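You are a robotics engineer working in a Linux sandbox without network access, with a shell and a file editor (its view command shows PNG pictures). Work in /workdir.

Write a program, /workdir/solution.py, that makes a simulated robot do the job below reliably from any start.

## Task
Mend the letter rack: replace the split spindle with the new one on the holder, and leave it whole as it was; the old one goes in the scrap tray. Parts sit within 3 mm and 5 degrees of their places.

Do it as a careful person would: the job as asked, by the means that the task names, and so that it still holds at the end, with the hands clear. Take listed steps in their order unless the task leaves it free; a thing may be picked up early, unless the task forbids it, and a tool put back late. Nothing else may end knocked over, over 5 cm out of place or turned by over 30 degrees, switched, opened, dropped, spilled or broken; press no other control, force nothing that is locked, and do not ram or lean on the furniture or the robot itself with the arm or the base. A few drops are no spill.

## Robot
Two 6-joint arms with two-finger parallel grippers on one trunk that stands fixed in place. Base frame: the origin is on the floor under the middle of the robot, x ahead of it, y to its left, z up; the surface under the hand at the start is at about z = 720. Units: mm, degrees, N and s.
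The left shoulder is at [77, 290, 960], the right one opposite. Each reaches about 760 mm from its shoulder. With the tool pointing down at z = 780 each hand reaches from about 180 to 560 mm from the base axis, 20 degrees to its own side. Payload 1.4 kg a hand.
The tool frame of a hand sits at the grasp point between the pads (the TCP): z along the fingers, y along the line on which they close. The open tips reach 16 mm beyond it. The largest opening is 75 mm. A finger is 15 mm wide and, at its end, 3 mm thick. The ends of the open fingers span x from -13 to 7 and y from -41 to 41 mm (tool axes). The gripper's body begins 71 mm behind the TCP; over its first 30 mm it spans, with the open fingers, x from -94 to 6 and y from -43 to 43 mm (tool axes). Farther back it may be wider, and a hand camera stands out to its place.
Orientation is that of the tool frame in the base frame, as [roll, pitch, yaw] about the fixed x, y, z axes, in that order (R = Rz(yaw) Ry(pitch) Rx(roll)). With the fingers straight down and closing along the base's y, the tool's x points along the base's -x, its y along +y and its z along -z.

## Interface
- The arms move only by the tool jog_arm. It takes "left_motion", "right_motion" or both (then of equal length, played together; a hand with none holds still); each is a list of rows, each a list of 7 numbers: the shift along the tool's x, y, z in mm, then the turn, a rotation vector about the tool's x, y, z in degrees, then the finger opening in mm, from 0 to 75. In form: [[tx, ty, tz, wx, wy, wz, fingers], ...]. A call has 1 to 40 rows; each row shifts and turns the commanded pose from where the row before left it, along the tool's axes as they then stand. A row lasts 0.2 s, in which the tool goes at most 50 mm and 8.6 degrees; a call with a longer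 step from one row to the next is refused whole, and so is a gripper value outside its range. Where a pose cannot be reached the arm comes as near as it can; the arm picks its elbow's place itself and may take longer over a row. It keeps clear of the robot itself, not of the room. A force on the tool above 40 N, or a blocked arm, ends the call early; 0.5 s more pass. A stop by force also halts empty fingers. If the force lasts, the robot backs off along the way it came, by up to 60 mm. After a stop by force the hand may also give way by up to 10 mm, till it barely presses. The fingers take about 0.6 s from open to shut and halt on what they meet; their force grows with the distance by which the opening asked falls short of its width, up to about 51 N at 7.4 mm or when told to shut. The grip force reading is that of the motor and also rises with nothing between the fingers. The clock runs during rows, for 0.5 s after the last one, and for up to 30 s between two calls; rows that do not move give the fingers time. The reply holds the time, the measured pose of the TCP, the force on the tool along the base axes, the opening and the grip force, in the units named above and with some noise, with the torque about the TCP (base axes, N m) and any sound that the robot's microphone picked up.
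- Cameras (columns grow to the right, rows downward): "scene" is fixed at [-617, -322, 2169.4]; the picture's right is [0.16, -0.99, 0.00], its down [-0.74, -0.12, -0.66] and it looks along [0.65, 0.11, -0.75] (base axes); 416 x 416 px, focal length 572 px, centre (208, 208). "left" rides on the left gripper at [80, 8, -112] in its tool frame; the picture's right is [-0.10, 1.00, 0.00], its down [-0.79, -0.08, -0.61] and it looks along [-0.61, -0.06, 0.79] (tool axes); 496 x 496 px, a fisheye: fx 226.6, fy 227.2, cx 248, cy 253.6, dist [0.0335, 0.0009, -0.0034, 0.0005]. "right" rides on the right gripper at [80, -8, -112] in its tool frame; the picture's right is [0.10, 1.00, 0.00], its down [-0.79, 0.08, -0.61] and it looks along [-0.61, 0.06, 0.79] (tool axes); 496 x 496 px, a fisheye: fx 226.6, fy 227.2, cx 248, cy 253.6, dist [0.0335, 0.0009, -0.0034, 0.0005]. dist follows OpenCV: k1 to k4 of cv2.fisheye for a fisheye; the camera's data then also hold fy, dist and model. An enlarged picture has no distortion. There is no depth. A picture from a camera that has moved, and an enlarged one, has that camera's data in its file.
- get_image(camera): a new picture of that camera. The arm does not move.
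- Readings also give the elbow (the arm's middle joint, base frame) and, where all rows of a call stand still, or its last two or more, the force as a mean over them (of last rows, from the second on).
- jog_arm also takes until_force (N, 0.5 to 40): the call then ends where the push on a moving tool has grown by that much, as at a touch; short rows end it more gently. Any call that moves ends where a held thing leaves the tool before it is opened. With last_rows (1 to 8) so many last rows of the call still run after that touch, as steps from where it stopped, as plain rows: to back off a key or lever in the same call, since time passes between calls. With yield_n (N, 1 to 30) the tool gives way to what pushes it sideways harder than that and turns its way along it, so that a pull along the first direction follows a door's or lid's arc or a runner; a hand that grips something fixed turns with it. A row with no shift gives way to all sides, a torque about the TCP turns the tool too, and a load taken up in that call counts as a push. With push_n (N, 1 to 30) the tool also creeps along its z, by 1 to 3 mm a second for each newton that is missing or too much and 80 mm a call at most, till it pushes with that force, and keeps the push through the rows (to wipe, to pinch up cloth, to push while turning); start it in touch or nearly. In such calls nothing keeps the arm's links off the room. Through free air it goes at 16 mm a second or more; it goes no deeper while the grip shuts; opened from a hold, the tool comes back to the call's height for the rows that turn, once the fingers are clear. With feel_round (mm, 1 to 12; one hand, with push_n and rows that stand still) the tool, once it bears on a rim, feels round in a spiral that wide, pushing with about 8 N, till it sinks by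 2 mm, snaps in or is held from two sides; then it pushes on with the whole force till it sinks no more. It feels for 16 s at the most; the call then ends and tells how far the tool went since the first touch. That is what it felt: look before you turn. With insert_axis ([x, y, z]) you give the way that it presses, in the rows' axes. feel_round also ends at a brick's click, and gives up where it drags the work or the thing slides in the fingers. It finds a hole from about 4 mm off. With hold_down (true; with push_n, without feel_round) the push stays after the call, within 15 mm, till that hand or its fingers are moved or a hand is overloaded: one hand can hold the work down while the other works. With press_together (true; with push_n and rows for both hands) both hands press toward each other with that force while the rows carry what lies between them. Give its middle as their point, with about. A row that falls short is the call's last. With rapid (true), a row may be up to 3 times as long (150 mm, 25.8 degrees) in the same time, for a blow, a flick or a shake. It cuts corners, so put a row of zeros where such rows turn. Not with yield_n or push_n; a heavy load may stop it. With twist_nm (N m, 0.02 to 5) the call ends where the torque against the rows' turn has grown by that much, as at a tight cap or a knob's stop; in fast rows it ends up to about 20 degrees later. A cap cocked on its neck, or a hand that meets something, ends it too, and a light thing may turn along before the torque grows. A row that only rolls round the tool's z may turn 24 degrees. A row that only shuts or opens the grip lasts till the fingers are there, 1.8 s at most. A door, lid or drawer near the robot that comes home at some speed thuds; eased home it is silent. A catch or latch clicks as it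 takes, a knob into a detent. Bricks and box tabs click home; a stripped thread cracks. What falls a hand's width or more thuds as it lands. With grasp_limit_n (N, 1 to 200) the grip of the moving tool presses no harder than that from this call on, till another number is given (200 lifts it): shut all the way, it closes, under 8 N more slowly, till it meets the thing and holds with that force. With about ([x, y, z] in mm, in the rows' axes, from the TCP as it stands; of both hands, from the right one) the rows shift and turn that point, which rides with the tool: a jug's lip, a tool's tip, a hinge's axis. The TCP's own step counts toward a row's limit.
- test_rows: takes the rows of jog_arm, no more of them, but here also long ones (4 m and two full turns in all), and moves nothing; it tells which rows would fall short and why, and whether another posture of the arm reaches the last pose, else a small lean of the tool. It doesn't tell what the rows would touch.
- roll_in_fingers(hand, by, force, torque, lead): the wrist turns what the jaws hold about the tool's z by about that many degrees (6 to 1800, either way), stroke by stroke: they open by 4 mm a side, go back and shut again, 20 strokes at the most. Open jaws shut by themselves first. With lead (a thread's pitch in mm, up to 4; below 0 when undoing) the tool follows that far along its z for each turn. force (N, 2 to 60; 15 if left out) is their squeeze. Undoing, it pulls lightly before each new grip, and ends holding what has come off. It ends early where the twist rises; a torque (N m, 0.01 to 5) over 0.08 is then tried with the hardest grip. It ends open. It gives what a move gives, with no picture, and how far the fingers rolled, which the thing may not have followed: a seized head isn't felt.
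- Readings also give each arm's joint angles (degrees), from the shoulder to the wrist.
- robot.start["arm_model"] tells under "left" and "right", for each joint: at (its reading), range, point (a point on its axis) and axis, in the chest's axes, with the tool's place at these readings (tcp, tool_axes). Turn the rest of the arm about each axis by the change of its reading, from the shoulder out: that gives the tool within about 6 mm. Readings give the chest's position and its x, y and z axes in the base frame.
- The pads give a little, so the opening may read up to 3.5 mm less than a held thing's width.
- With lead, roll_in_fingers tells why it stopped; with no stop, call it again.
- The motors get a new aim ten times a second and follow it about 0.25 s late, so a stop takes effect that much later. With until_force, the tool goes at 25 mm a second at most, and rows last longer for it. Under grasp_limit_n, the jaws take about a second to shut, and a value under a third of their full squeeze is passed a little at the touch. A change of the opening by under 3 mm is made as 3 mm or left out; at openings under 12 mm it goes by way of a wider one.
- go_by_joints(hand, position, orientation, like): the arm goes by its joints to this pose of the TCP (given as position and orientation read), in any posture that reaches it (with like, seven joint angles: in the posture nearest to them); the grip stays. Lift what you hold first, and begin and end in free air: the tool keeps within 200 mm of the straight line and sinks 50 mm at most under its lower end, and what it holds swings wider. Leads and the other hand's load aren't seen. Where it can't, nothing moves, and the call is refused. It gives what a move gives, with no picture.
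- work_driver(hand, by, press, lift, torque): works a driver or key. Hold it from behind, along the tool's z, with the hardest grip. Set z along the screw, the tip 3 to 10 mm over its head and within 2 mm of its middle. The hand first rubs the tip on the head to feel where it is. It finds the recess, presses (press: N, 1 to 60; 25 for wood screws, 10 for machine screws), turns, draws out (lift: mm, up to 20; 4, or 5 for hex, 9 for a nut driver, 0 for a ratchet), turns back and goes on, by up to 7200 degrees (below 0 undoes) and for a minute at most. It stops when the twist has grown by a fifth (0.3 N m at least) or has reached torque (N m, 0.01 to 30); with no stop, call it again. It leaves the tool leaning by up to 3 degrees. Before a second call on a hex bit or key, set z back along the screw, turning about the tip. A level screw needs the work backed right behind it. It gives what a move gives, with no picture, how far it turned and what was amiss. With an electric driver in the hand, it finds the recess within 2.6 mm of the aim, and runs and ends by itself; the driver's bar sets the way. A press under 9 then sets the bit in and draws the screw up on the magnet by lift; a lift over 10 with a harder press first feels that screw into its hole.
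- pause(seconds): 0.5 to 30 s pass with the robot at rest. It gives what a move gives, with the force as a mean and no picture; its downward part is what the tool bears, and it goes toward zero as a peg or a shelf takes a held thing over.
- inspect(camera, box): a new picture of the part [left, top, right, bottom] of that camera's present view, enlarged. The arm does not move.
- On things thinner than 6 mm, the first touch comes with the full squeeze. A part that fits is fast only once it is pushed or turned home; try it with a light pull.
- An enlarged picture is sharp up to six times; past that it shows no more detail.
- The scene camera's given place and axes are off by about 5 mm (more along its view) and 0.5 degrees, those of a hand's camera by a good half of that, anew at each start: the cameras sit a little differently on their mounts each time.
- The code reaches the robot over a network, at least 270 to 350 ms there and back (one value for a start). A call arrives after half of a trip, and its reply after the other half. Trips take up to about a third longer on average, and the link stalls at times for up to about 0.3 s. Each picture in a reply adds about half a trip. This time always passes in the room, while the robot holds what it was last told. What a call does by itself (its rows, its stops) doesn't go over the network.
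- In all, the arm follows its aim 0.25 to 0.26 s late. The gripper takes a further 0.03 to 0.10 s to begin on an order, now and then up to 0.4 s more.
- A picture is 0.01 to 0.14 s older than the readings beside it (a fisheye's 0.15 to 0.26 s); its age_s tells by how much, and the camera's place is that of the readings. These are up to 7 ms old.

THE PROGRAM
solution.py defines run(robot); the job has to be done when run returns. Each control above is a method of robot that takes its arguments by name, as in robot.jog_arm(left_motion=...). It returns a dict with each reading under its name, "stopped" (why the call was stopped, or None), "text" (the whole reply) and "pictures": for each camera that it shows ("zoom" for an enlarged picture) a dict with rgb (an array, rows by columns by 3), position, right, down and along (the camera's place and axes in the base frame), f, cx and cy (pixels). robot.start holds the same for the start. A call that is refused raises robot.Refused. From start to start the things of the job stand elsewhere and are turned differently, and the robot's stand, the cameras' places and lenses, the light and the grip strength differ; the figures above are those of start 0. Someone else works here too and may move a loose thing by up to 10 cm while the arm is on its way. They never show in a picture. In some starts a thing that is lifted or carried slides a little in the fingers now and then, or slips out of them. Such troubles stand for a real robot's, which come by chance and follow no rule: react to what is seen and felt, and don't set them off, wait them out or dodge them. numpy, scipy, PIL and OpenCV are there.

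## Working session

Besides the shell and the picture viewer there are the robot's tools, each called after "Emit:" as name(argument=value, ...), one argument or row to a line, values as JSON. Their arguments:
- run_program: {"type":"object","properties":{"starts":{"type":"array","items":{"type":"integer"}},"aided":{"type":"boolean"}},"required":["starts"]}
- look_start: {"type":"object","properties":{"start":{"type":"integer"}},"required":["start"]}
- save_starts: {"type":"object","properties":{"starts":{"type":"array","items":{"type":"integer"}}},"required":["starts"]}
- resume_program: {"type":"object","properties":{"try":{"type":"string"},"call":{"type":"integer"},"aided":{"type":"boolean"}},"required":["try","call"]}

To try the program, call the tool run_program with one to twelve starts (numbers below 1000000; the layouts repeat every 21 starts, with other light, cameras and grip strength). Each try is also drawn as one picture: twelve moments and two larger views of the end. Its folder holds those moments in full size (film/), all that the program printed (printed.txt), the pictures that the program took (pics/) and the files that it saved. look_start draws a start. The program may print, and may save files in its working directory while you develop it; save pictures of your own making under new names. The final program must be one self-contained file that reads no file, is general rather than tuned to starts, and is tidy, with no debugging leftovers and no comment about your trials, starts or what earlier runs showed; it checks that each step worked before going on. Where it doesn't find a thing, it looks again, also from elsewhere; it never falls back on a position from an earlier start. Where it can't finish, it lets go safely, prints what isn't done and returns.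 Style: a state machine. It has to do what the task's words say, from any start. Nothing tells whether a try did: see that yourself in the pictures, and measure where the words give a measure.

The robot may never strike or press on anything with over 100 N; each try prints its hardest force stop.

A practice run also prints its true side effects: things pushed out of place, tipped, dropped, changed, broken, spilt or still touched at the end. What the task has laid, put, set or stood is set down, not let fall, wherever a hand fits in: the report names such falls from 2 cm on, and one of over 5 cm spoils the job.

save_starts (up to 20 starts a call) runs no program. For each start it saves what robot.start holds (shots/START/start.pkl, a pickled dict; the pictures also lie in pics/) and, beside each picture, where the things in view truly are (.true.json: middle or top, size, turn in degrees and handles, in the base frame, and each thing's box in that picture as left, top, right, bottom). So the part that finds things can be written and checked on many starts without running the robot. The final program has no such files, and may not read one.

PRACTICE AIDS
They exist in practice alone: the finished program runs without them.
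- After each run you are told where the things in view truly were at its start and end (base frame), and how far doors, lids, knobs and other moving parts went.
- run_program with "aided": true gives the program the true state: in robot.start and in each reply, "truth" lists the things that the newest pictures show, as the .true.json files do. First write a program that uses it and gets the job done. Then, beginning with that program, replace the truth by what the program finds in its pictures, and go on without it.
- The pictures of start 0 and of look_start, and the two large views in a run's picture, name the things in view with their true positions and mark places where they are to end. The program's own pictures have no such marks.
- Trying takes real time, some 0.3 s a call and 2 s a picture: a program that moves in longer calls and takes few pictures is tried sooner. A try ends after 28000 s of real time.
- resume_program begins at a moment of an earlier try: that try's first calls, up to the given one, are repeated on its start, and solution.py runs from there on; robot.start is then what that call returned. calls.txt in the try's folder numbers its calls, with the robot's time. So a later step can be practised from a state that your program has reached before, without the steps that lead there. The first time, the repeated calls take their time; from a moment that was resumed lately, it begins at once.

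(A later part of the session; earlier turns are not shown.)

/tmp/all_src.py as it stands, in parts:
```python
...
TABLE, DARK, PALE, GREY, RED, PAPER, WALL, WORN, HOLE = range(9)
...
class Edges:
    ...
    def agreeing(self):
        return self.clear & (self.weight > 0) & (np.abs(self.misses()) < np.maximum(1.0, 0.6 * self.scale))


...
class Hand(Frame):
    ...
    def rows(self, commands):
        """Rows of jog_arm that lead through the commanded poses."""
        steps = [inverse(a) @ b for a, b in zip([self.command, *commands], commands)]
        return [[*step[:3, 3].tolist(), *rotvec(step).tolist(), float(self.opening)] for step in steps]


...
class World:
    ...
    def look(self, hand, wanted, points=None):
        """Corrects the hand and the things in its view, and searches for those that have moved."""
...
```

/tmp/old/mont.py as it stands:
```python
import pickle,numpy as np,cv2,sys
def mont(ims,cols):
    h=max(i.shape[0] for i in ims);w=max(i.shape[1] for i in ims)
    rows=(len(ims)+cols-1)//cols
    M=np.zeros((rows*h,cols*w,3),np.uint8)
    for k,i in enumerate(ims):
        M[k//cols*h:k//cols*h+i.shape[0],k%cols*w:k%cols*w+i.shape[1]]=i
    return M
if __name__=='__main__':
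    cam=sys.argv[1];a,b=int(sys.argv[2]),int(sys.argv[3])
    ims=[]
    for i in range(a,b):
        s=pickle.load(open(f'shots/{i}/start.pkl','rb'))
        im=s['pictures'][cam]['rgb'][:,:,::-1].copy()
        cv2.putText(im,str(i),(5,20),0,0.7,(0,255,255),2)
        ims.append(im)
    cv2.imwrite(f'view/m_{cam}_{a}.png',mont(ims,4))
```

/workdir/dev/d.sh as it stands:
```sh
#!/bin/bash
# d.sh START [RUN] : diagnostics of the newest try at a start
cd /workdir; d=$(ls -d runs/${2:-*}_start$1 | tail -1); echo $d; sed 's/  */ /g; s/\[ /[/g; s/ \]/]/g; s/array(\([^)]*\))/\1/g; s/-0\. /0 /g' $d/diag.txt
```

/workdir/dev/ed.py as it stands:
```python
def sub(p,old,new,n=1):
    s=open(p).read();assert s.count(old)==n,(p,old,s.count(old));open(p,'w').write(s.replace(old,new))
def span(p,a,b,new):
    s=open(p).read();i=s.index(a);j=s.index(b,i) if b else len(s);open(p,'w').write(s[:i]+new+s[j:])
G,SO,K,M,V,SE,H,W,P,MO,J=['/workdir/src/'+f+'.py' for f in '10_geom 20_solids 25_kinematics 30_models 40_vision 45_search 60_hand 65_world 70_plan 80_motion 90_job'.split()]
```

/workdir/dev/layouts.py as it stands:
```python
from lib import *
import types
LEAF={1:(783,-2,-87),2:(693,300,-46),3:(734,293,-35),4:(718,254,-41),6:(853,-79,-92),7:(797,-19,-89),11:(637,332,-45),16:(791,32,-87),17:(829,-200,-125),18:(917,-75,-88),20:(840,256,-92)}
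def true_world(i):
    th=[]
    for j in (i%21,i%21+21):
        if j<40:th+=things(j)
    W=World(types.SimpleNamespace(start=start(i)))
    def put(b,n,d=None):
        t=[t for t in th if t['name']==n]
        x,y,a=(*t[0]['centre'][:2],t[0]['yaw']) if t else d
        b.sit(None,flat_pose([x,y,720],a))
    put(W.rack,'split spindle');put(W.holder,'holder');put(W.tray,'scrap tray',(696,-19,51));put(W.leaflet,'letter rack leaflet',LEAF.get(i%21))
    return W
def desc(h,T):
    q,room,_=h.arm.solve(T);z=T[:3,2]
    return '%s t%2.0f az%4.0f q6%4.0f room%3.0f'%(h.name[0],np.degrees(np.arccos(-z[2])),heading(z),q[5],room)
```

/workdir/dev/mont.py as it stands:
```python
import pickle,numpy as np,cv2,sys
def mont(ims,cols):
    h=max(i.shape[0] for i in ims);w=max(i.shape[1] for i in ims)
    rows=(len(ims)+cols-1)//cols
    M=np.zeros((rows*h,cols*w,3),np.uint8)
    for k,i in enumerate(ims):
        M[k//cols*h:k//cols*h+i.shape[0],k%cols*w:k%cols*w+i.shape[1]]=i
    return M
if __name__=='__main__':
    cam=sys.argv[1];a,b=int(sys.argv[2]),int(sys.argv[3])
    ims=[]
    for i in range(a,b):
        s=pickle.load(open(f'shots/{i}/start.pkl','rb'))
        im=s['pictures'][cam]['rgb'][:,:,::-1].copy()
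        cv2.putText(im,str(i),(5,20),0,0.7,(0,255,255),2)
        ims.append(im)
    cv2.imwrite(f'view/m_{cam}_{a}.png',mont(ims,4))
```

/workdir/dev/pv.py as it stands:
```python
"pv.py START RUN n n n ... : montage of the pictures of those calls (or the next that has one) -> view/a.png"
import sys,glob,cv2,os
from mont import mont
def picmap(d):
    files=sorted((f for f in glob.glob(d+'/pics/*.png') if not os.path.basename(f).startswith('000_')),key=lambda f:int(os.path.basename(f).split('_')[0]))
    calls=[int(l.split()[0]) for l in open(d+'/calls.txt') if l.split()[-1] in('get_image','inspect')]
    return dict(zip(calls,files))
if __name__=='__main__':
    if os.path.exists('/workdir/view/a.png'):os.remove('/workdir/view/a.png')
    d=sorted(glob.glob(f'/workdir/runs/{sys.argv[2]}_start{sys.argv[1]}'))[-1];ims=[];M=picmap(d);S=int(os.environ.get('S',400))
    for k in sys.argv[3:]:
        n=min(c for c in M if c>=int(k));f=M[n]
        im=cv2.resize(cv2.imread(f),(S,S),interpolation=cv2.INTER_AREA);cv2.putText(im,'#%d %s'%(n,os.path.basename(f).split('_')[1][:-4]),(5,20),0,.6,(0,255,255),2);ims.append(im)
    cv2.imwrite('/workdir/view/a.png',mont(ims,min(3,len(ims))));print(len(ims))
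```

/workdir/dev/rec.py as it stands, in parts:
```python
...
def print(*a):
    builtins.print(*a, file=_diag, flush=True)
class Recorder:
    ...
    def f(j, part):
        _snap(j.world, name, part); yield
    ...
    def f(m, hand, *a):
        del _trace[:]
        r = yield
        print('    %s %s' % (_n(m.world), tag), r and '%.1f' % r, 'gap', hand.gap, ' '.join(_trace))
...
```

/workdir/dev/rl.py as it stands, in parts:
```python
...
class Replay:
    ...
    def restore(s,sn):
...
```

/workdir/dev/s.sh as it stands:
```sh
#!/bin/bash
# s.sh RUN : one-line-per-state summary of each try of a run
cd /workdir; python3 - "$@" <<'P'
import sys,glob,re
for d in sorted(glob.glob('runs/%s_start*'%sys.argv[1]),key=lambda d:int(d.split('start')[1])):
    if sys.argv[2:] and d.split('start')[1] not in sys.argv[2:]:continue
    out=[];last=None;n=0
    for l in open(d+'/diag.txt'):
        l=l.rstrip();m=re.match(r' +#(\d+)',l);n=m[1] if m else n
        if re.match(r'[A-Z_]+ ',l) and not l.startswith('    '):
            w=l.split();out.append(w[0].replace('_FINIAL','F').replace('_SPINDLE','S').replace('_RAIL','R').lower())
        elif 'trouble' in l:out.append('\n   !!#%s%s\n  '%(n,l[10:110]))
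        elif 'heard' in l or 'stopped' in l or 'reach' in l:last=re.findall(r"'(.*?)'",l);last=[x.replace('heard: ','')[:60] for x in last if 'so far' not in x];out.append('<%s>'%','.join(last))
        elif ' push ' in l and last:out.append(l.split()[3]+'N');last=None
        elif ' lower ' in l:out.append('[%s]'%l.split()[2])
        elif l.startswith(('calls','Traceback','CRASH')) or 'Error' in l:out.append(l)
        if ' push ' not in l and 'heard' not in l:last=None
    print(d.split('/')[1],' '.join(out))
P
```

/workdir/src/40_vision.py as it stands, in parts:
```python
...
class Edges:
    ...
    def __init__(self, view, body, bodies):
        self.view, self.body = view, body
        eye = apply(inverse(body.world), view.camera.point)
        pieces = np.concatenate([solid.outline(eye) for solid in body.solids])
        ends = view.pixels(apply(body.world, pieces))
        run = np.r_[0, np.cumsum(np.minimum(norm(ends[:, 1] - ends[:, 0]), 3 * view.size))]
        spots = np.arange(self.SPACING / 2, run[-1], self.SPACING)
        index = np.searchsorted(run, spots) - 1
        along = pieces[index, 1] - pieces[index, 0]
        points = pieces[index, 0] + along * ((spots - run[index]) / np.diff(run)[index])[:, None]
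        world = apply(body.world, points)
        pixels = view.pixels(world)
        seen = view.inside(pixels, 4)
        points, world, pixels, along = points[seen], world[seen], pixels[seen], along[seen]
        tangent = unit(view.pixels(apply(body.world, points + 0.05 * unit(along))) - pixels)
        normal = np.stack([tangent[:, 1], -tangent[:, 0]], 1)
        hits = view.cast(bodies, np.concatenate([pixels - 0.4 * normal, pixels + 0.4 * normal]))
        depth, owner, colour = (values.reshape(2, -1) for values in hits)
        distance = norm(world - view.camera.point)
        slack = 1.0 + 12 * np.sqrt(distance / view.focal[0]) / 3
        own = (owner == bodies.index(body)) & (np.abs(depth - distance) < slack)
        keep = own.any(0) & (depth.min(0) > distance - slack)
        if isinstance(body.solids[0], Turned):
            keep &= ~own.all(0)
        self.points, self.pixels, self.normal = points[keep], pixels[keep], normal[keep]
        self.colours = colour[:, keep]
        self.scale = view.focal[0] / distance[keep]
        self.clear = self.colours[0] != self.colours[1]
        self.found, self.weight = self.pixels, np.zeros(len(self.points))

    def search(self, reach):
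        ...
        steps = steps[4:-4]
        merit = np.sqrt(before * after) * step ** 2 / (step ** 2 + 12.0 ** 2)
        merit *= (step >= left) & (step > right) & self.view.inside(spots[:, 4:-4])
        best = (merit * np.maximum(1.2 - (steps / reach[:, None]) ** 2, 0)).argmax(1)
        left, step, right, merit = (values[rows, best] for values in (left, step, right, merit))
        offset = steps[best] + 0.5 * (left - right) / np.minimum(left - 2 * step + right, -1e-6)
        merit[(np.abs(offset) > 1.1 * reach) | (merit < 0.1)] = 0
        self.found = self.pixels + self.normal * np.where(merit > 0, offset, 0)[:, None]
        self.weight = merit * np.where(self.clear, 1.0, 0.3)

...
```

```bash
cd /workdir/dev; cat > t_rsh.py <<'E'
"rail's share with and without its holes"
from rl import *
for a in sys.argv[1:]:
    run,start=a.split('/');R=Replay(int(start),run);W=R.W;rows=[]
    for sn in [s for s in R.snaps if s['kind']=='look'][::2]:
        h,wanted,pts=R.restore(sn)
        try:f=W.look(h,wanted,pts)
        except Exception as e:continue
        E=[e for e in f.edges if e.body is W.rail]
        if not E:continue
        hole=np.concatenate([(e.colours==HOLE).any(0) for e in E]);ag=np.concatenate([e.agreeing() for e in E]);cl=np.concatenate([e.clear for e in E])
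        if cl.sum()>30:rows.append('%d%s %d/%d+%d/%d'%(sn['n'],'H' if W.rail.hand else 'S' if W.rail.parent else 'T',(ag&~hole).sum(),(cl&~hole).sum(),(ag&hole).sum(),(cl&hole).sum()))
    print(a,' | '.join(rows),flush=True)
E
(python3 t_rsh.py 026/35 026/37 > /tmp/a1 &  python3 t_rsh.py 026/38 026/40 > /tmp/a2; wait); cat /tmp/a1 /tmp/a2
```

```text
026/35 18S 42/44+14/36 | 34S 15/29+1/14 | 57S 53/93+64/91 | 63S 21/25+16/31 | 90S 62/69+30/51 | 105S 4/21+6/18 | 125S 63/72+6/10 | 137S 21/27+2/18 | 146S 83/84+23/45 | 169H 213/272+104/171 | 181S 84/87+30/47 | 204H 190/263+109/182 | 210H 249/367+95/173 | 277T 0/30+0/9 | 358T 106/108+42/42 | 371H 280/335+121/166 | 377H 226/249+76/168 | 423S 15/42+11/24 | 430S 113/120+119/139 | 464S 24/30+0/14 | 477S 17/30+0/14 | 483S 144/149+64/82 | 525S 29/32+2/29
026/37 35S 30/37+22/33 | 51S 198/209+67/75 | 73S 51/58+26/44 | 117S 45/51+36/50 | 145S 83/84+24/43 | 166H 261/268+169/182 | 172H 336/356+169/179 | 205T 40/75+30/30 | 230T 101/233+57/57 | 291T 125/128+56/56 | 318T 102/107+41/42 | 332H 324/353+170/177 | 338H 261/266+157/179 | 398S 87/214+0/0 | 429S 42/45+27/42 | 444S 66/73+28/40 | 450S 173/175+74/80 | 484S 19/24+0/9 | 490S 49/55+0/16
026/38 19S 68/71+13/34 | 35S 48/54+27/35 | 56S 180/193+92/96 | 62S 21/23+14/14 | 87S 50/53+23/46 | 123S 66/82+59/82 | 128S 40/44+7/31 | 154S 96/97+31/49 | 177H 254/270+133/161 | 183H 323/355+115/160 | 317T 99/106+40/40 | 338H 338/355+141/164 | 344H 241/261+131/167 | 374S 38/39+29/35 | 390S 20/20+16/16 | 396S 220/223+102/111 | 429S 13/13+15/23 | 446S 30/30+15/15 | 464S 8/11+14/23 | 487S 27/31+8/12 | 516S 107/111+56/78 | 527S 92/100+49/69
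026/40 18S 80/140+13/28 | 32S 3/43+0/6 | 54S 74/111+62/82 | 60S 61/74+29/60 | 93S 53/58+32/46 | 112S 35/39+15/21 | 134S 48/84+38/59 | 153S 38/40+11/25 | 179S 82/97+18/24 | 186S 162/434+78/143 | 201S 275/285+12/12 | 260S 359/360+188/210 | 281H 115/150+60/75 | 306T 349/369+147/148 | 335T 81/85+35/35 | 358T 85/88+32/33 | 415T 550/566+209/211 | 435H 90/99+61/74 | 463S 233/235+90/122 | 469S 65/68+23/38 | 490S 107/117+46/50 | 517S 234/304+93/117 | 524S 21/65+5/21 | 538S 51/52+32/46 | 565S 166/170+79/94 | 582S 72/74+39/74
```

```bash
cd /workdir/dev; python3 - <<'E'
from ed import *
sub(V,"        self.clear = self.colours[0] != self.colours[1]\n","        self.clear = (self.colours[0] != self.colours[1]) & (self.colours != HOLE).all(0)\n")
sub(V,"merit * np.where(self.clear, 1.0, 0.3)","merit * np.where(self.colours[0] != self.colours[1], 1.0, 0.3)")
E
bash d.sh 43 026 | grep -v "settle\|travel" | cut -c1-200 | sed -n 1,140p
```

```text
runs/026_start43
SURVEY 
 #7 locate l rack ('0.88', 578, [541.3, -165.7, 720.], -161, 0)
 #8 locate r rack ('0.68', 431, [544.2, -171.4, 722.9], -164, 1)
 #9 locate l holder ('0.89', 109, [526.3, -337.3, 720.], 77, 0)
 #10 locate l tray ('0.57', 185, [474.4, 78.9, 720.], 19, 0)
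 #11 locate l leaflet ('0.76', 263, [782.8, -11.9, 720.], -89, 0)
 #11 survey [('rack', 537.0, -170.0, -162), ('hold', 526.0, -337.0, 77), ('tray', 474.0, 79.0, 19), ('leaf', 783.0, -12.0, -89)] [[0.1, 0. , 0. , -0.3, -0.2, -0.9], [0.4, 0 , 0. , 0.6, -0.4, -1.8]]
 #16 locate l rack ('0.89', 548, [533.4, -165.9, 714.8], -162, 1)
 #17 locate r rack ('0.83', 424, [534.7, -171.3, 715.6], -162, 1)
 #17 survey [('rack', 537.0, -169.0, -162), ('hold', 526.0, -337.0, 77), ('tray', 474.0, 79.0, 19), ('leaf', 783.0, -12.0, -89)] [[0.1, 0.1, -0.1, -0.5, -0.5, -0.6], [0.3, -0.3, 0 , 0.5, -0.6, -1.8]]
PULL_FINIAL finial
 #19 look l d[0.4 3. -5.8] e[0 0.5 0. -0.6 -0.2 -1.1] rac0.8 new0.8 rai0.4 fin0.6 fin0.9 spl0.8 spi0.7 spi0.9
 #22 look lz d[0.4 0.6 -0.3] e[-0.1 0.5 0.1 -0.4 -0.3 -1.1] rac0.7 new0.6 rai0.4 fin1.0 fin0.8 spl0.8 spi0.8 spi0.9
 #31 lower 1.0 gap 0.0 10:1.0/0.4/1 8:1.3/0.5/1 3:0.7/0.5/-1 3:0.5/0.1/1 0:0.6/0.0/1 -0:1.6/0.4/3 1:2.8/1.0/7
 #34 look r d[3.6 -9.2 -1.5] e[-0.6 -0.1 -0.1 0.1 -0.7 -2.] rac0.5 tra0.7 rai0.7 fin0.5 fin0.5
 #37 look rz d[0. -1.8 0.2] e[-0.9 -0.1 0.1 0. -1.2 -2.2] rac0.6 rai0.7 fin0.9 fin0.3
 #48 push r 5 moved [0.4 -0.1 0.8] F [-1.3 0.3 -4.] l 10 moved [-1. 0.9 -3.] F [0.8 -1.6 5.7]
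 #49 push r 7 moved [0.4 0.3 0.9] F [-0.7 -0.4 -2.2] l 13 moved [0.2 0.5 -3.8] F [-3.3 3.8 6.]
 #50 push r 9 moved [0.7 -0.5 1.4] F [4.7 -1.1 -2.7] l 16 moved [-2.3 -0.8 -2.6] F [-0.7 0.9 4.8]
 #51 push r 11 moved [0.9 -1.5 1.2] F [1.3 -0.4 -4.1] l 19 moved [-2.1 -0.5 -3.5] F [-3.4 5.4 5.5]
 #52 push r 13 moved [0.4 0.2 1.5] F [4. -0.2 -3.9] l 22 moved [0.5 -0.1 -3.5] F [-1.6 1.9 6.5]
 #53 ['heard: pop', 'stopped in row 14 (left hand): the arm was blocked (hand on something outside); the commanded pose is now the measured one']
 trouble: stopped in row 14 (left hand): the arm was blocked (hand on something outside); the commanded pose is now the measured one
 #57 ['heard: thud']
PULL_FINIAL finial
 #63 look l d[-2.1 -2.3 0.4] e[0.2 0.5 0.1 -0.5 -0.3 -1.3] rac0.8 new0.7 rai0.6 fin0.1 fin0.9 spl0.8 spi0.7 spi0.9
 #66 look lz d[0.3 -0.6 0.7] e[0.2 0.5 0 -0.7 -0.2 -1.2] rac0.7 new0.7 rai0.4 fin0.2 fin0.7 spl0.7 spi0.7 spi0.8
 #81 lower 0.8 gap 0.0 5:0.6/0.4/-5 5:0.3/0.4/-3 4:0.2/0.4/-2 -2:0.2/0.1/-2 1:1.4/0.8/0 1:2.5/1.5/3 -0:0.6/0.0/5
 #84 look r d[-0.8 -0.4 0.3] e[-0.9 -0.2 0.2 0.2 -0.9 -2.5] rac0.8 tra0.7 rai0.9 fin0.0 spl0.6 spi0.7 spi0.8
 #87 look rz d[0.3 0. -0.] e[-0.9 -0.2 0.2 0.2 -0.9 -2.5] rac0.7 tra0.7 rai1.0 fin0.0 spl0.7 spi0.7 spi0.8
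 #96 push r 5 moved [0.4 0.4 0.9] F [2.2 0.9 -2.1] l 10 moved [-1.8 1. -2.4] F [-1.1 2. 5.7]
 #97 push r 7 moved [0.4 0.3 0.7] F [-1.5 0.4 -2.5] l 13 moved [-2.1 -0.6 -1.8] F [2. -2.4 4.4]
 #98 push r 9 moved [0.1 0.9 0.6] F [-1.7 -0.9 -2.8] l 16 moved [-0.2 1.4 -1.9] F [1.8 -3.1 3.9]
 #99 push r 11 moved [0.7 -0.2 1.2] F [2.7 0. -0.7] l 19 moved [-2.5 -1. -1.5] F [2.4 -5.1 5.5]
 #100 push r 13 moved [0.5 0.5 1.8] F [4.7 -0.1 -1.5] l 22 moved [-0.3 -0.9 -2.9] F [-3.4 4.1 7.2]
 #101 ['stopped in row 14 (left hand): the arm was blocked; the commanded pose is now the measured one']
 trouble: stopped in row 14 (left hand): the arm was blocked; the commanded pose is now the measured one
PULL_FINIAL finial
 #111 look l d[0.9 1.4 -1.1] e[0. 0.6 0. -0.6 -0.3 -1.3] rac0.8 new0.6 rai0.7 fin0.1 fin0.9 spl0.7 spi0.6 spi0.9
 #114 look lz d[1.4 1.6 0.3] e[-0.1 0.6 0 -0.6 -0.2 -1.4] rac0.7 new0.6 rai0.4 fin0.2 fin0.7 spl0.7 spi0.7 spi0.9
 #121 lower 1.1 gap 0.0 6:0.2/0.1/-4 5:0.3/0.2/-3 4:0.5/0.1/-0 -4:0.8/0.3/-2 0:0.9/0.2/1 1:2.2/0.7/4
 #124 look r d[0 0.2 0.2] e[-0.9 -0.2 0.2 0.1 -1.1 -2.5] rac0.5 tra0.8 rai0.8 fin0.0 fin0.5
 #127 locate r rack None
 #127 locate r tray None
 #127 look rz d[-0.2 -1.7 1.] e[-1.1 -0.3 0.4 0.2 -1.2 -2.6] rac0.7 tra0.0 rai0.6 fin0.3 fin0.4
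 #137 push r 5 moved [0.3 -0.3 0.8] F [-2.4 -0.6 -4.] l 10 moved [-2. -1.8 -3.6] F [-2.9 3.9 7.2]
 #138 push r 7 moved [0.2 -0.2 1.] F [0.6 -0.2 -2.1] l 13 moved [-3. -1.4 -2.3] F [2.8 -5. 4.2]
 #139 push r 9 moved [0.1 -0.3 1.3] F [2.7 0. -3.7] l 16 moved [-2.3 -0.6 -2.8] F [1.9 -2. 4.6]
 #140 push r 11 moved [0. -0.1 0.8] F [-4.5 -0.4 -2.4] l 19 moved [-4.3 0.3 -3.1] F [-0.8 2. 6.]
 #141 push r 13 moved [0.2 -0.3 1.2] F [0.8 -1.1 -2.5] l 22 moved [-2.7 0.2 -3.5] F [-2.7 3.3 6.2]
 #142 ['stopped in row 14 (left hand): the arm was blocked; the commanded pose is now the measured one']
 trouble: stopped in row 14 (left hand): the arm was blocked; the commanded pose is now the measured one
PULL_FINIAL finial
 #152 look l d[-1.7 -2.6 0.4] e[0.1 0.6 -0.1 -0.7 -0.4 -1.5] rac0.7 new0.7 rai0.6 fin0.1 fin0.9 spl0.7 spi0.8 spi0.8
 #155 look lz d[0.6 0. -0.9] e[0.1 0.7 0 -1.1 -0.3 -1.1] rac0.7 new0.6 rai0.3 fin0.1 fin0.7 spl0.7 spi0.7 spi0.8
 #162 lower -0.6 gap 0.0 1:0.9/0.3/-8 1:1.2/0.4/-6 -0:1.8/0.8/-4 0:1.2/0.8/-1 -1:0.9/0.2/1
 #164 look r d[0.6 0.4 -0.1] e[-1. -0.3 0.3 0.1 -1.1 -2.7] rac0.6 tra0.8 rai0.8 fin0.0 spi0.0
 #167 locate r rack None
 #167 look rz d[0. -1.1 -0.] e[-1.1 -0.4 0.4 0.1 -0.9 -2.8] rac0.7 tra0.7 rai0.2 fin0.3 fin0.5
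 #173 push r 5 moved [0.3 0.8 0.2] F [-5.6 -0.1 -1.7] l 10 moved [-0.4 -0.8 -2.9] F [-3.9 3.7 6.3]
 #174 push r 7 moved [0.4 0.3 0.3] F [-6.2 1.8 -3.8] l 13 moved [-0.3 -1.1 -1.9] F [1.4 -1.9 5.3]
 #175 push r 9 moved [0.3 1.1 0.2] F [1.4 -1. -1.4] l 16 moved [1.5 -1.2 -2.1] F [2.9 -5. 5.1]
 #176 push r 11 moved [0.4 0.9 1.2] F [-1.2 -0.6 -3.2] l 19 moved [0.1 -1.2 -2.4] F [-1.3 1.9 5.8]
 #177 push r 13 moved [0.4 0.6 1.] F [-5.5 -0.2 -3.1] l 22 moved [-1.1 -0.7 -2.3] F [0. 1. 6.6]
 #178 ['stopped in row 13 (left hand): the arm was blocked; the commanded pose is now the measured one']
 trouble: stopped in row 13 (left hand): the arm was blocked; the commanded pose is now the measured one
PULL_FINIAL finial
 #188 look l d[1.9 1.2 2.5] e[-0.1 0.5 -0.2 -0.9 -0.4 -1.4] rac0.8 new0.6 rai0.6 fin0.0 fin0.9 spl0.8 spi0.6 spi0.9
 #191 look lz d[-0.2 1.2 -2.2] e[-0.2 0.6 -0.1 -0.7 -0.5 -1.5] rac0.6 new0.7 rai0.5 fin0.1 fin0.7 spl0.8 spi0.7 spi0.9
 #201 lower -0.5 gap 0.0 3:1.1/0.3/-5 1:0.5/0.3/-4 0:0.7/0.4/-2 -0:1.4/1.0/-0 -1:1.3/1.1/2 0:0.9/0.1/5
 #203 look r d[-0.5 0.8 -0.] e[-1. -0.4 0.5 0.1 -1.1 -2.8] rac0.6 tra0.8 rai0.8 fin0.0
 #206 look rz d[-0.1 0. 0.2] e[-1. -0.5 0.5 0.1 -1.1 -2.9] rac0.8 tra0.8 rai0.7 fin0.3
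 #219 push r 5 moved [0 0.8 1.7] F [4.7 -0.4 -2.6] l 10 moved [-2.8 1.1 -1.4] F [0.3 -1.8 4.7]
 #220 push r 7 moved [0 0.7 1.4] F [1.8 -0.9 -1.3] l 13 moved [-3. 1.2 -1.9] F [-0.6 1.1 6.1]
 #221 push r 9 moved [-0.2 1.2 0.8] F [-7.1 0.5 -3.] l 16 moved [-4.2 0.8 -2.3] F [-3.6 3.2 6.9]
 #222 push r 11 moved [-0.2 1.1 0.9] F [-6.7 2.5 -3.9] l 19 moved [-3.2 2.4 -2.2] F [-2. 3.3 5.9]
 #223 push r 13 moved [-0.1 0.7 1.4] F [-4. 1.7 -4.3] l 22 moved [-4.2 1.2 -2.] F [-0.5 2.7 5.7]
 #224 ['stopped in row 14 (left hand): the arm was blocked; the commanded pose is now the measured one']
 trouble: stopped in row 14 (left hand): the arm was blocked; the commanded pose is now the measured one
PULL_FINIAL finial
 #234 look l d[-0.2 -0.7 0.1] e[-0.1 0.7 -0.2 -0.8 -0.5 -1.6] rac0.7 new0.8 rai0.4 fin0.1 fin0.9 spl0.8 spi0.9 spi0.9
 #237 look lz d[-0.2 0. -0.7] e[-0.2 0.7 -0.2 -0.7 -0.6 -1.5] rac0.7 new0.6 rai0.4 fin0.1 fin0.7 spl0.8 spi0.7 spi0.9
 #243 lower -0.7 gap 0.0 1:1.3/0.5/-8 0:2.2/1.1/-6 -0:1.2/0.9/-4 -1:0.2/0.0/-2
 #245 look r d[-0.5 1.7 0.4] e[-0.9 -0.5 0.6 0.1 -1.2 -2.9] rac0.7 tra0.8 rai0.7 fin0.0
 #248 look rz d[0.2 -1.9 -0.6] e[-1.1 -0.4 0.6 0.1 -1.2 -2.9] rac0.7 rai0.8 fin0.3 fin0.2
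 #254 push r 5 moved [-0.1 0.8 0.7] F [-3.3 -1.1 -2.3] l 10 moved [-0.5 -0.2 -2.5] F [-1.3 0.1 6.2]
 #255 push r 7 moved [0.1 0.6 0.9] F [-2.2 -1.2 -2.] l 13 moved [-0.6 0.1 -2.3] F [2.5 -2.1 6.2]
 #256 push r 9 moved [0.8 -1.2 1.2] F [3.4 0.5 -3.1] l 16 moved [-2. 0.3 -2.6] F [-2.3 2.6 5.9]
 #257 push r 11 moved [0.3 0.8 1.2] F [-1.3 -1.1 -1.1] l 19 moved [-1.7 0.7 -2.3] F [0.8 -1.8 6.3]
 #258 push r 13 moved [0.7 -0.1 1.5] F [2.7 0.6 -3.4] l 22 moved [-0.6 0. -2.1] F [-0.9 1.3 5.5]
 #259 ['stopped in row 13 (left hand): the arm was blocked; the commanded pose is now the measured one']
 trouble: stopped in row 13 (left hand): the arm was blocked; the commanded pose is now the measured one
PULL_FINIAL finial
 #269 look l d[0.3 0.1 0.2] e[-0.2 0.7 -0.2 -0.8 -0.5 -1.5] rac0.8 new0.8 rai0.4 fin0.1 fin0.9 spl0.7 spi0.8 spi0.9
 #273 locate l rack ('0.61', 564, [539.7, -168.8, 720.], -162, 0)
 #273 look lz d[-0.7 -0.6 -0.8] e[-0.1 0.8 -0.1 -0.9 -0.5 -1.4] rac0.5 hol0.9 new0.7 rai0.4 fin0.1 fin0.5 spl0.7 spi0.6 spi0.8
 #280 lower -0.4 gap 0.0 -0:0.9/0.2/-9 1:1.6/0.2/-6 -1:0.4/0.1/-4
 #283 look r d[0.5 -0.5 0.3] e[-1.1 -0.5 0.6 0.1 -1.1 -3.] rac0.8 tra0.9 rai0.7 fin0.0 fin0.1
 #286 look rz d[0.1 1.1 -0.4] e[-1. -0.4 0.4 0. -1. -2.8] rac0.7 rai0.6 fin0.4 fin0.7
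 #296 push r 5 moved [0.2 0.6 1.4] F [1.7 -0.4 -1.9] l 10 moved [-1.3 0.8 -4.1] F [-2.4 5.1 7.3]
 #297 push r 7 moved [0.4 -0.2 1.1] F [1.2 -0.6 -1.1] l 13 moved [-3.1 -0.2 -2.5] F [3.8 -4.3 4.5]
 #298 push r 9 moved [0.3 0.6 1.1] F [-1. -0.7 -2.8] l 16 moved [-2.7 -0.1 -3.] F [-1.7 1.8 5.9]
 #299 ['stopped in row 11 (right hand): the held thing left the tool; the commanded pose is now the measured one']
 trouble: the finial slipped out
Not done: PULL_FINIAL (finial), LIFT_RAIL (rail), SCRAP (split spindle), FIT_SPINDLE (new spindle), FIT_RAIL (rail), FIT_FINIAL (finial), FIT_FINIAL (finial), CHECK
calls 305 cpu 59 clock 577.8
```

```bash
cd /workdir/dev; cat t_conf.py; cat t_nom.py; cat t_fall.py; cat /tmp/nom_new.txt | head -30
```

```text
"share of the wanted seated part in each look"
from rl import *
res=[]
for d in sorted(glob.glob('/workdir/runs/%s_start*'%sys.argv[1])):
    run,start=d.split('/')[-1].split('_start');R=Replay(int(start),run)
    for sn in R.snaps:
        if sn['kind']!='look':continue
        try:h,wanted,pts=R.restore(sn)
        except Exception as e:continue
        parts=[t for t in wanted if isinstance(t,Part) and isinstance(t.parent,Thing)]
        if not parts:continue
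        f=R.W.look(h,wanted,pts)
        for t in parts:res.append((round(f.share(t),2),*map(int,f.support(t)),t.name,start,sn['n'],pts is not None))
res.sort()
for r in res[:30]:print(*r)
print(len(res))
"nominal plans for all layouts"
from layouts import *
import time
for i in range(21):
    W=true_world(i);W.table.bare[:]=1;P=Planner(W);out='%2d'%i
    for h in W.hands:h.local=h.home;h.gap=0
    def move(part,dest):
        global out
        plan=P.transfer(part)
        if not plan: out+=' |%s NOPICK'%part.name[:3];return
        h,g=plan;out+=' |%s %s'%(part.name[:3],desc(h,part.world@g)[:13]);T0=part.world
        h.local=raised(part.world@g,6);part.ride_on(None);part.local=raised(part.local,6);h.hold(part)
        pl=P.destination(part);T=P.set_down(h,pl) if dest else P.stopover(h)
        out+=' > '+(desc(h,T@g)[2:13] if T is not None else 'NONE')
        h.let_go().sit(None,T if T is not None else T0)
        if dest:part.ride_on(pl.host)
        h.local=h.home
    for k,f in enumerate(W.finials):f.sit(None,pose([200,-500+40*k,720]))
    move(W.rail,False);move(W.split,True);move(W.new,True);move(W.rail,True)
    print(out,flush=True)
"plan feasibility for parts lying at random places near the rack"
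from layouts import *
import time
rng=np.random.default_rng(int(sys.argv[2]));kind=sys.argv[1];tally={}
for i in range(21):
  for rep in range(2):
    W=true_world(i);W.table.bare[:]=1;P=Planner(W)
    for h in W.hands:h.local=h.home;h.gap=0
    for k,f in enumerate(W.finials):f.sit(None,pose([200,-500+40*k,720]))
    if kind!='finial':W.rail.sit(None,pose([200,500,720]))
    if kind=='new':W.split.sit(None,pose([200,400,720]))
    part=dict(finial=W.finials[0],new=W.new,split=W.split,rail=W.rail,side=W.rail)[kind]
    rest=part.rests[-1 if kind!='rail' else 0][0]
    while True:
        p=apply(W.rack.world,[rng.uniform(-170,170),rng.uniform(-120,130),0]);T=pose(p,rot([0,0,rng.uniform(0,360)]))@rest
        T=shifted(T,UP*W._floor(p)[1]);pts=apply(T,part.spheres[:,:3])
        if min(t.distance(pts).min() for t in W.known([part]))>min(part.spheres[0,3],5.8)-.5:break
    part.sit(None,T);part.spread=ASKEW;t=time.time();res='';T0=T
    for step in range(3):
        plan=P.transfer(part)
        if not plan:res+='nopick';break
        h,g=plan;h.local=raised(part.world@g,6);part.local=raised(part.local,6);h.hold(part)
        if P.set_down(h,P.destination(part)) is not None:res+='direct';break
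        T=P.stopover(h)
        if T is None:res+='stuck';break
        res+='park,';h.let_go().sit(None,part.settled(T));part.spread=FLAT;h.local=h.home
    tally[res]=tally.get(res,0)+1
    if res not in('direct','park,direct') or time.time()-t>20:print(i,res,p[:2].round(),'in rack',apply(inverse(W.rack.world),p)[:2].round(),'yaw',round(heading((inverse(W.rack.world)@T0)[:3,part.axis])),'%.0fs'%(time.time()-t))
print(kind,tally)
 0 |rai l t 0 az   0  > t 0 az   0  |spl l t50 az -87  > t28 az  20  |new r t20 az -98  > t20 az -42  |rai l t 0 az   0  > t 0 az   0 
 1 |rai r t20 az  19  > t20 az  30  |spl r t50 az   4  > t28 az  -1  |new r t20 az -73  > t20 az -41  |rai r t20 az  30  > t20 az  19 
 2 |rai r t 0 az   0  > t 0 az   0  |spl l t50 az -32  > t25 az -91  |new r t40 az   9  > t40 az -32  |rai r t 0 az   0  > t 0 az   0 
 3 |rai r t10 az 102  > t10 az  90  |spl l t40 az -63  > t35 az -75  |new r t30 az -10  > t30 az  -3  |rai r t10 az  90  > t10 az 102 
 4 |rai r t 0 az   0  > t 0 az   0  |spl l t40 az -33  > t35 az  34  |new l t50 az -18  > t50 az -33  |rai r t 0 az   0  > t 0 az   0 
 5 |rai r t 0 az   0  > t 0 az   0  |spl l t50 az-106  > t28 az  20  |new r t20 az -99  > t20 az -31  |rai r t 0 az   0  > t 0 az   0 
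 6 |rai l t30 az -86  > t30 az -90  |spl l t40 az -71  > t35 az -75  |new r t40 az -67  > t40 az   4  |rai l t20 az -90  > t20 az -86 
 7 |rai l t30 az -91  > t30 az -90  |spl l t40 az -76  > t35 az  90  |new r t30 az -51  > t30 az  -1  |rai l t30 az -90  > t30 az -91 
 8 |rai l t 0 az   0  > t 0 az   0  |spl l t40 az-104  > t35 az -75  |new r t30 az -16  > t30 az -29  |rai l t 0 az   0  > t 0 az   0 
 9 |rai r t 0 az   0  > t 0 az   0  |spl l t40 az -52  > t35 az  46  |new r t40 az  17  > t40 az   8  |rai r t 0 az   0  > t 0 az   0 
10 |rai l t10 az -83  > t10 az -90  |spl l t40 az -68  > t35 az  39  |new r t40 az  -9  > t40 az  -8  |rai l t10 az -90  > t10 az -83 
11 |rai r t 0 az   0  > t 0 az   0  |spl l t50 az  -0  > t25 az -92  |new l t40 az -22  > t40 az -30  |rai r t 0 az   0  > t 0 az   0 
12 |rai l t 0 az   0  > t 0 az   0  |spl l t40 az-101  > t35 az-111  |new r t30 az  -2  > t30 az -41  |rai l t 0 az   0  > t 0 az   0 
13 |rai l t10 az -85  > t10 az -90  |spl l t50 az -70  > t25 az 105  |new r t40 az -22  > t40 az -10  |rai l t10 az -90  > t10 az -85 
14 |rai r t 0 az   0  > t 0 az   0  |spl l t30 az -58  > t41 az -41  |new r t20 az -72  > t20 az   2  |rai r t 0 az   0  > t 0 az   0 
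15 |rai r t20 az -31  > t20 az  -0  |spl l t50 az -16  > t28 az  20  |new r t20 az -83  > t20 az -16  |rai r t20 az  -0  > t20 az -31 
16 |rai r t 0 az   0  > t 0 az   0  |spl l t40 az -74  > t35 az  52  |new r t40 az  20  > t40 az  76  |rai r t 0 az   0  > t 0 az   0 
17 |rai l t 0 az   0  > t 0 az   0  |spl r t50 az  44  > t36 az  41  |new r t50 az -49  > t50 az  74  |rai l t 0 az   0  > t 0 az   0 
18 |rai l t 0 az   0  > t 0 az   0  |spl l t20 az -98  > t55 az -24  |new r t50 az -25  > t50 az  67  |rai l t 0 az   0  > t 0 az   0 
19 |rai l t10 az   4  > t10 az   0  |spl l t40 az  19  > t35 az -75  |new r t30 az -39  > t30 az  19  |rai l t10 az   0  > t10 az   4 
20 |rai l t 0 az   0  > t 0 az   0  |spl l t40 az -83  > t35 az -75  |new r t50 az -19  > t50 az  67  |rai l t 0 az   0  > t 0 az   0 
```

```bash
cd /workdir/dev; bash s.sh 026 8 41 44; bash d.sh 44 026 | grep -v "settle" | cut -c1-220 | awk '/#3[0-9][0-9]|#4[0-9][0-9]/{f=1} f' | head -70
```

```text
026_start8 pullf [0.2] <pop> 13N park [0.4] pullf [-2.1] <pop> 13N park [-1.0] liftr park [-0.7] scrap [-2.3] fits 
   !!#290 (injected drop of the new spindle at [ 551. -112.  856.], in rack [ 32. 208. 136.])
   <thud> 
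   !!#292 the new spindle slipped out
   seek fits [-1.2] 
   !!#357 the new spindle cannot be brought to its place as it is held
   fits 
   !!#378 (injected drop of the new spindle at [469. 139. 867.], in rack [-146.   14.  147.])
   <thud> 
   !!#379 the new spindle slipped out
   seek fits [-0.2] fitr 
   !!#442 the rail has moved
   fitr 
   !!#442 no hand can take the rail
   fitr 
   !!#442 no hand can take the rail
   fitr 
   !!#442 no hand can take the rail
   fitr 
   !!#442 no hand can take the rail
   fitr 
   !!#442 no hand can take the rail
   fitr 
   !!#442 no hand can take the rail
   fitr 
   !!#442 no hand can take the rail
   calls 460 cpu 76 clock 690.3
026_start41 pullf [0.1] <pop> 11N park [-0.8] pullf [-2.2] <pop> 11N park [-2.4] liftr park 
   !!#191 (injected drop of the rail at [474. 152. 857.], in rack [  7.  -1. 137.])
   
   !!#191 the rail slipped out
   seek liftr park [-2.0] scrap [-2.9] fits 
   !!#330 (injected drop of the new spindle at [614. -48. 863.], in rack [186. 165. 143.])
   <thud> 
   !!#332 the new spindle slipped out
   seek fits 
   !!#344 no hand can take the new spindle
   fits 
   !!#344 no hand can take the new spindle
   fits 
   !!#344 no hand can take the new spindle
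   fits 
   !!#344 no hand can take the new spindle
   fits 
   !!#344 no hand can take the new spindle
   fits 
   !!#344 no hand can take the new spindle
   calls 357 cpu 63 clock 588.5
026_start44 pullf [-0.7] <pop> 15N park [-0.6] pullf [-0.8] <pop> 11N park [-1.9] liftr park [2.1] scrap [-2.4] fits [-0.7] fitr 
   !!#332 (injected drop of the rail at [300. 121. 860.], in rack [-168.   39.  140.])
   <thud> 
   !!#334 the rail slipped out
   seek fitr [0.4] 
   !!#395 the rail cannot be brought to its place as it is held
   fitr 
   !!#406 the rail has moved
   fitr 
   !!#406 no hand can take the rail
   fitr 
   !!#406 no hand can take the rail
   fitr 
   !!#406 no hand can take the rail
   fitr 
   !!#406 no hand can take the rail
   fitr 
   !!#406 no hand can take the rail
   calls 420 cpu 76 clock 658.5
 #308 lower -0.7 gap 12.1 24:1.3/0.3/2 20:1.6/0.4/1 18:0.9/0.4/2 16:1.2/0.3/2 16:3.5/0.6/4 12:0.6/0.2/2 9:0.6/0.1/2 7:0.5/0.2/3 5:0.3/0.1/3 3:0.3/0.1/4 0:0.3/0.1/4 -1:0.4/0.2/5 -1:0.1/0.2/8 0:0.2/0.0/10
 #313 look rz d[-0.5 0.5 -0.4] e[-2.1 0.3 0. -1. -2.5 1.1] rac0.5 hol0.9 tra0.8 new0.8 fin0.9 spl0.4 spi0.9 spi0.9
FIT_RAIL rail
 transfer rail ('r t10 az151 q6 86 room15', 'grasp', [-6.9, 0. , 19.1], 10)
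 #315 travel r t10 az151 q6 86 room7 [270. 151. 875.] off [2.9 0.3 2.1]
 #317 look r d[0.5 -3. -1.2] e[-2.3 0.3 0.3 -0.6 -2.3 1.1] rac0.8 tra0.3 rai1.0 fin0.6
 #320 look rz d[0.6 -0.6 -1.7] e[-2.3 0.4 0.4 -0.7 -2. 1.3] rac0.5 tra0.5 rai1.0 fin0.9 spi0.4
 #330 lift None gap 19.3 1:0.5/0.0/-3 1:2.7/0.6/-6 5:0.8/0.4/-6 7:1.4/0.5/-7
 #332 look rz d[-1.2 0.7 0.3] e[-2.2 0.4 0.3 -0.7 -2. 1.3] rac0.6 tra0.5 rai1.0 fin0.9 spl0.6 spi0.4 held 308/320 grip [-0.6 0.2 0.1] [0.1 0.6 -0.1]
 trouble: (injected drop of the rail at [300. 121. 860.], in rack [-168. 39. 140.])
 #334 ['heard: thud']
 trouble: the rail slipped out
SEEK rail
 #338 travel r t0 az0 q6 89 room17 [411. -58. 909.] off [-2.4 1.7 -4.5]
 #339 look r d[-0.3 3.8 4.] e[-1.8 0. 0. -0.6 -2.4 1.6] rac0.9 hol0.9 tra0.8 new0.4 spl0.5 spi0.7 spi0.6
 #341 locate r rail ('0.80', 140, [296.2, 125.9, 730.6], 159, 90)
 #341 recover rail ([298.2, 131.8, 729.9], 'in rack', [-178.2, 47. , 9.9], 'lean 90', '', None) 4s
 #342 travel r t30 az0 q6 -5 room22 [300. -320. 1060.] off [-0.3 1.4 2.1]
 #343 travel l t0 az0 q6 29 room24 [338. 123. 908.] off [-1.1 1.3 0.8]
 #345 look l d[1. 3.4 2.3] e[-0.4 -0.5 0 -1.4 -0.3 2.1] rac0.8 hol0.8 tra0.7 new0.8 fin0.5 fin0.7 spi0.5 spi0.6
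 #347 locate l rail ('0.97', 133, [296.4, 125.8, 728.8], 159, 90)
 #347 recover rail ([298.4, 131.4, 729.9], 'in rack', [-177.5, 47.7, 9.9], 'lean 90', '', None) 4s
FIT_RAIL rail
 transfer rail ('r t0 az-142 q6 -90 room18', 'grasp', [21.4, 17. , 6.], 90)
 #348 travel l t30 az0 q6 -5 room22 [300. 320. 1060.] off [0.4 -0.4 -0.7]
 #349 travel r t0 az-142 q6 -90 room10 [278. 139. 875.] off [1.3 -0.8 3.9]
 #351 look r d[0.3 -4.5 -1.8] e[-1.9 0.1 0.4 -0.1 -2.1 1.6] rac0.6 tra0.8 new0.7 rai1.0 fin0.6 spi0.6
 #354 look rz d[2.4 1.8 3.] e[-2.1 -0.2 0.3 -0.4 -2.2 1.7] rac0.6 rai1.0 fin0.7 spi0.4
 #362 lift None gap 11.2 1:0.4/0.0/-1 1:1.8/0.4/-5 4:1.6/0.7/-5 7:0.4/0.1/-5
 #364 look rz d[0.2 -1. -2.8] e[-2.1 0.1 0.3 -0.5 -1.9 1.7] rac0.7 rai0.9 fin0.7 held 215/236 grip [-0.1 -0.5 -0.1] [0. 0.3 -0.1]
 #366 travel r t50 az90 q6 -106 room12 [304. 286. 878.] off [-2.4 -1. -6.4]
 #367 look r d[-2.6 0.1 -0.8] e[-1.9 0.1 0.4 -0.4 -2. 1.8] rai0.7 fin0.8 held 70/93 grip [-0.1 -0.5 -0.1] [0. 0.2 -0.1]
 #370 look rz d[0 0 -0.] e[-1.9 0.1 0.4 -0.4 -2. 1.8] rai0.9 held 223/237 grip [0.2 -0.5 -0.4] [0. -0.3 -0.1]
 #390 lower 0.4 gap 11.2 35:0.1/0.2/2 33:1.0/0.2/2 29:0.9/0.3/0 25:1.0/0.3/-1 23:0.7/0.3/-0 21:0.4/0.3/-0 20:0.8/0.3/1 17:0.9/0.3/1 15:0.5/0.3/1 10:1.1/0.5/-2 8:0.7/0.3/-1 6:0.9/0.2/0 5:1.2/0.3/2 2:0.8/0.2/1 1:1.3/0.4/2 
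 #395 look rz d[2.4 -3.8 -3.] e[-2.2 0. 0.9 -0.2 -1.8 1.8] rai0.9(7)
 trouble: the rail cannot be brought to its place as it is held
FIT_RAIL rail
 transfer rail ('l t10 az0 q6 -2 room39', 'grasp', [1.5, 0 , 19.4], 10)
 #399 travel r t30 az0 q6 -5 room22 [300. -320. 1060.] off [2.6 0.2 -0.6]
 #400 travel l t10 az0 q6 -2 room46 [325. 309. 875.] off [-0.8 1.1 0.5]
 #402 look l d[1. -1.4 1.] e[-0.3 -0.6 -0.2 -1.3 -0.6 2.2] rac0.7 hol0.7 tra0.8 new0.5 rai0.5 fin0.8 fin0.6 spl0.4 spi0.6 spi0.5
 #406 locate l rail ('0.89', 171, [322.6, 299.2, 729.9], -179, 90)
 #406 look lz d[0.6 -0.1 0.1] e[-0.3 -0.5 -0.5 -1.1 -0.7 2.3] rac0.7 hol0.7 tra0.5 rai0.9(14) fin0.4 spi0.4 spi0.6
 trouble: the rail has moved
FIT_RAIL rail
 transfer rail None
 trouble: no hand can take the rail
FIT_RAIL rail
 transfer rail None
 trouble: no hand can take the rail
FIT_RAIL rail
 transfer rail None
 trouble: no hand can take the rail
FIT_RAIL rail
 transfer rail None
 trouble: no hand can take the rail
FIT_RAIL rail
 transfer rail None
 trouble: no hand can take the rail
 #420 travel l t30 az0 q6 -5 room22 [300. 320. 1060.] off [-0.3 -0.2 -0.9]
Not done: FIT_RAIL (rail), FIT_FINIAL (finial), FIT_FINIAL (finial), CHECK
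calls 420 cpu 76 clock 658.5
```

```bash
cd /workdir/dev; S=480 python3 pv.py 44 026 330 345 370 385 395 406
```

```text
6
```

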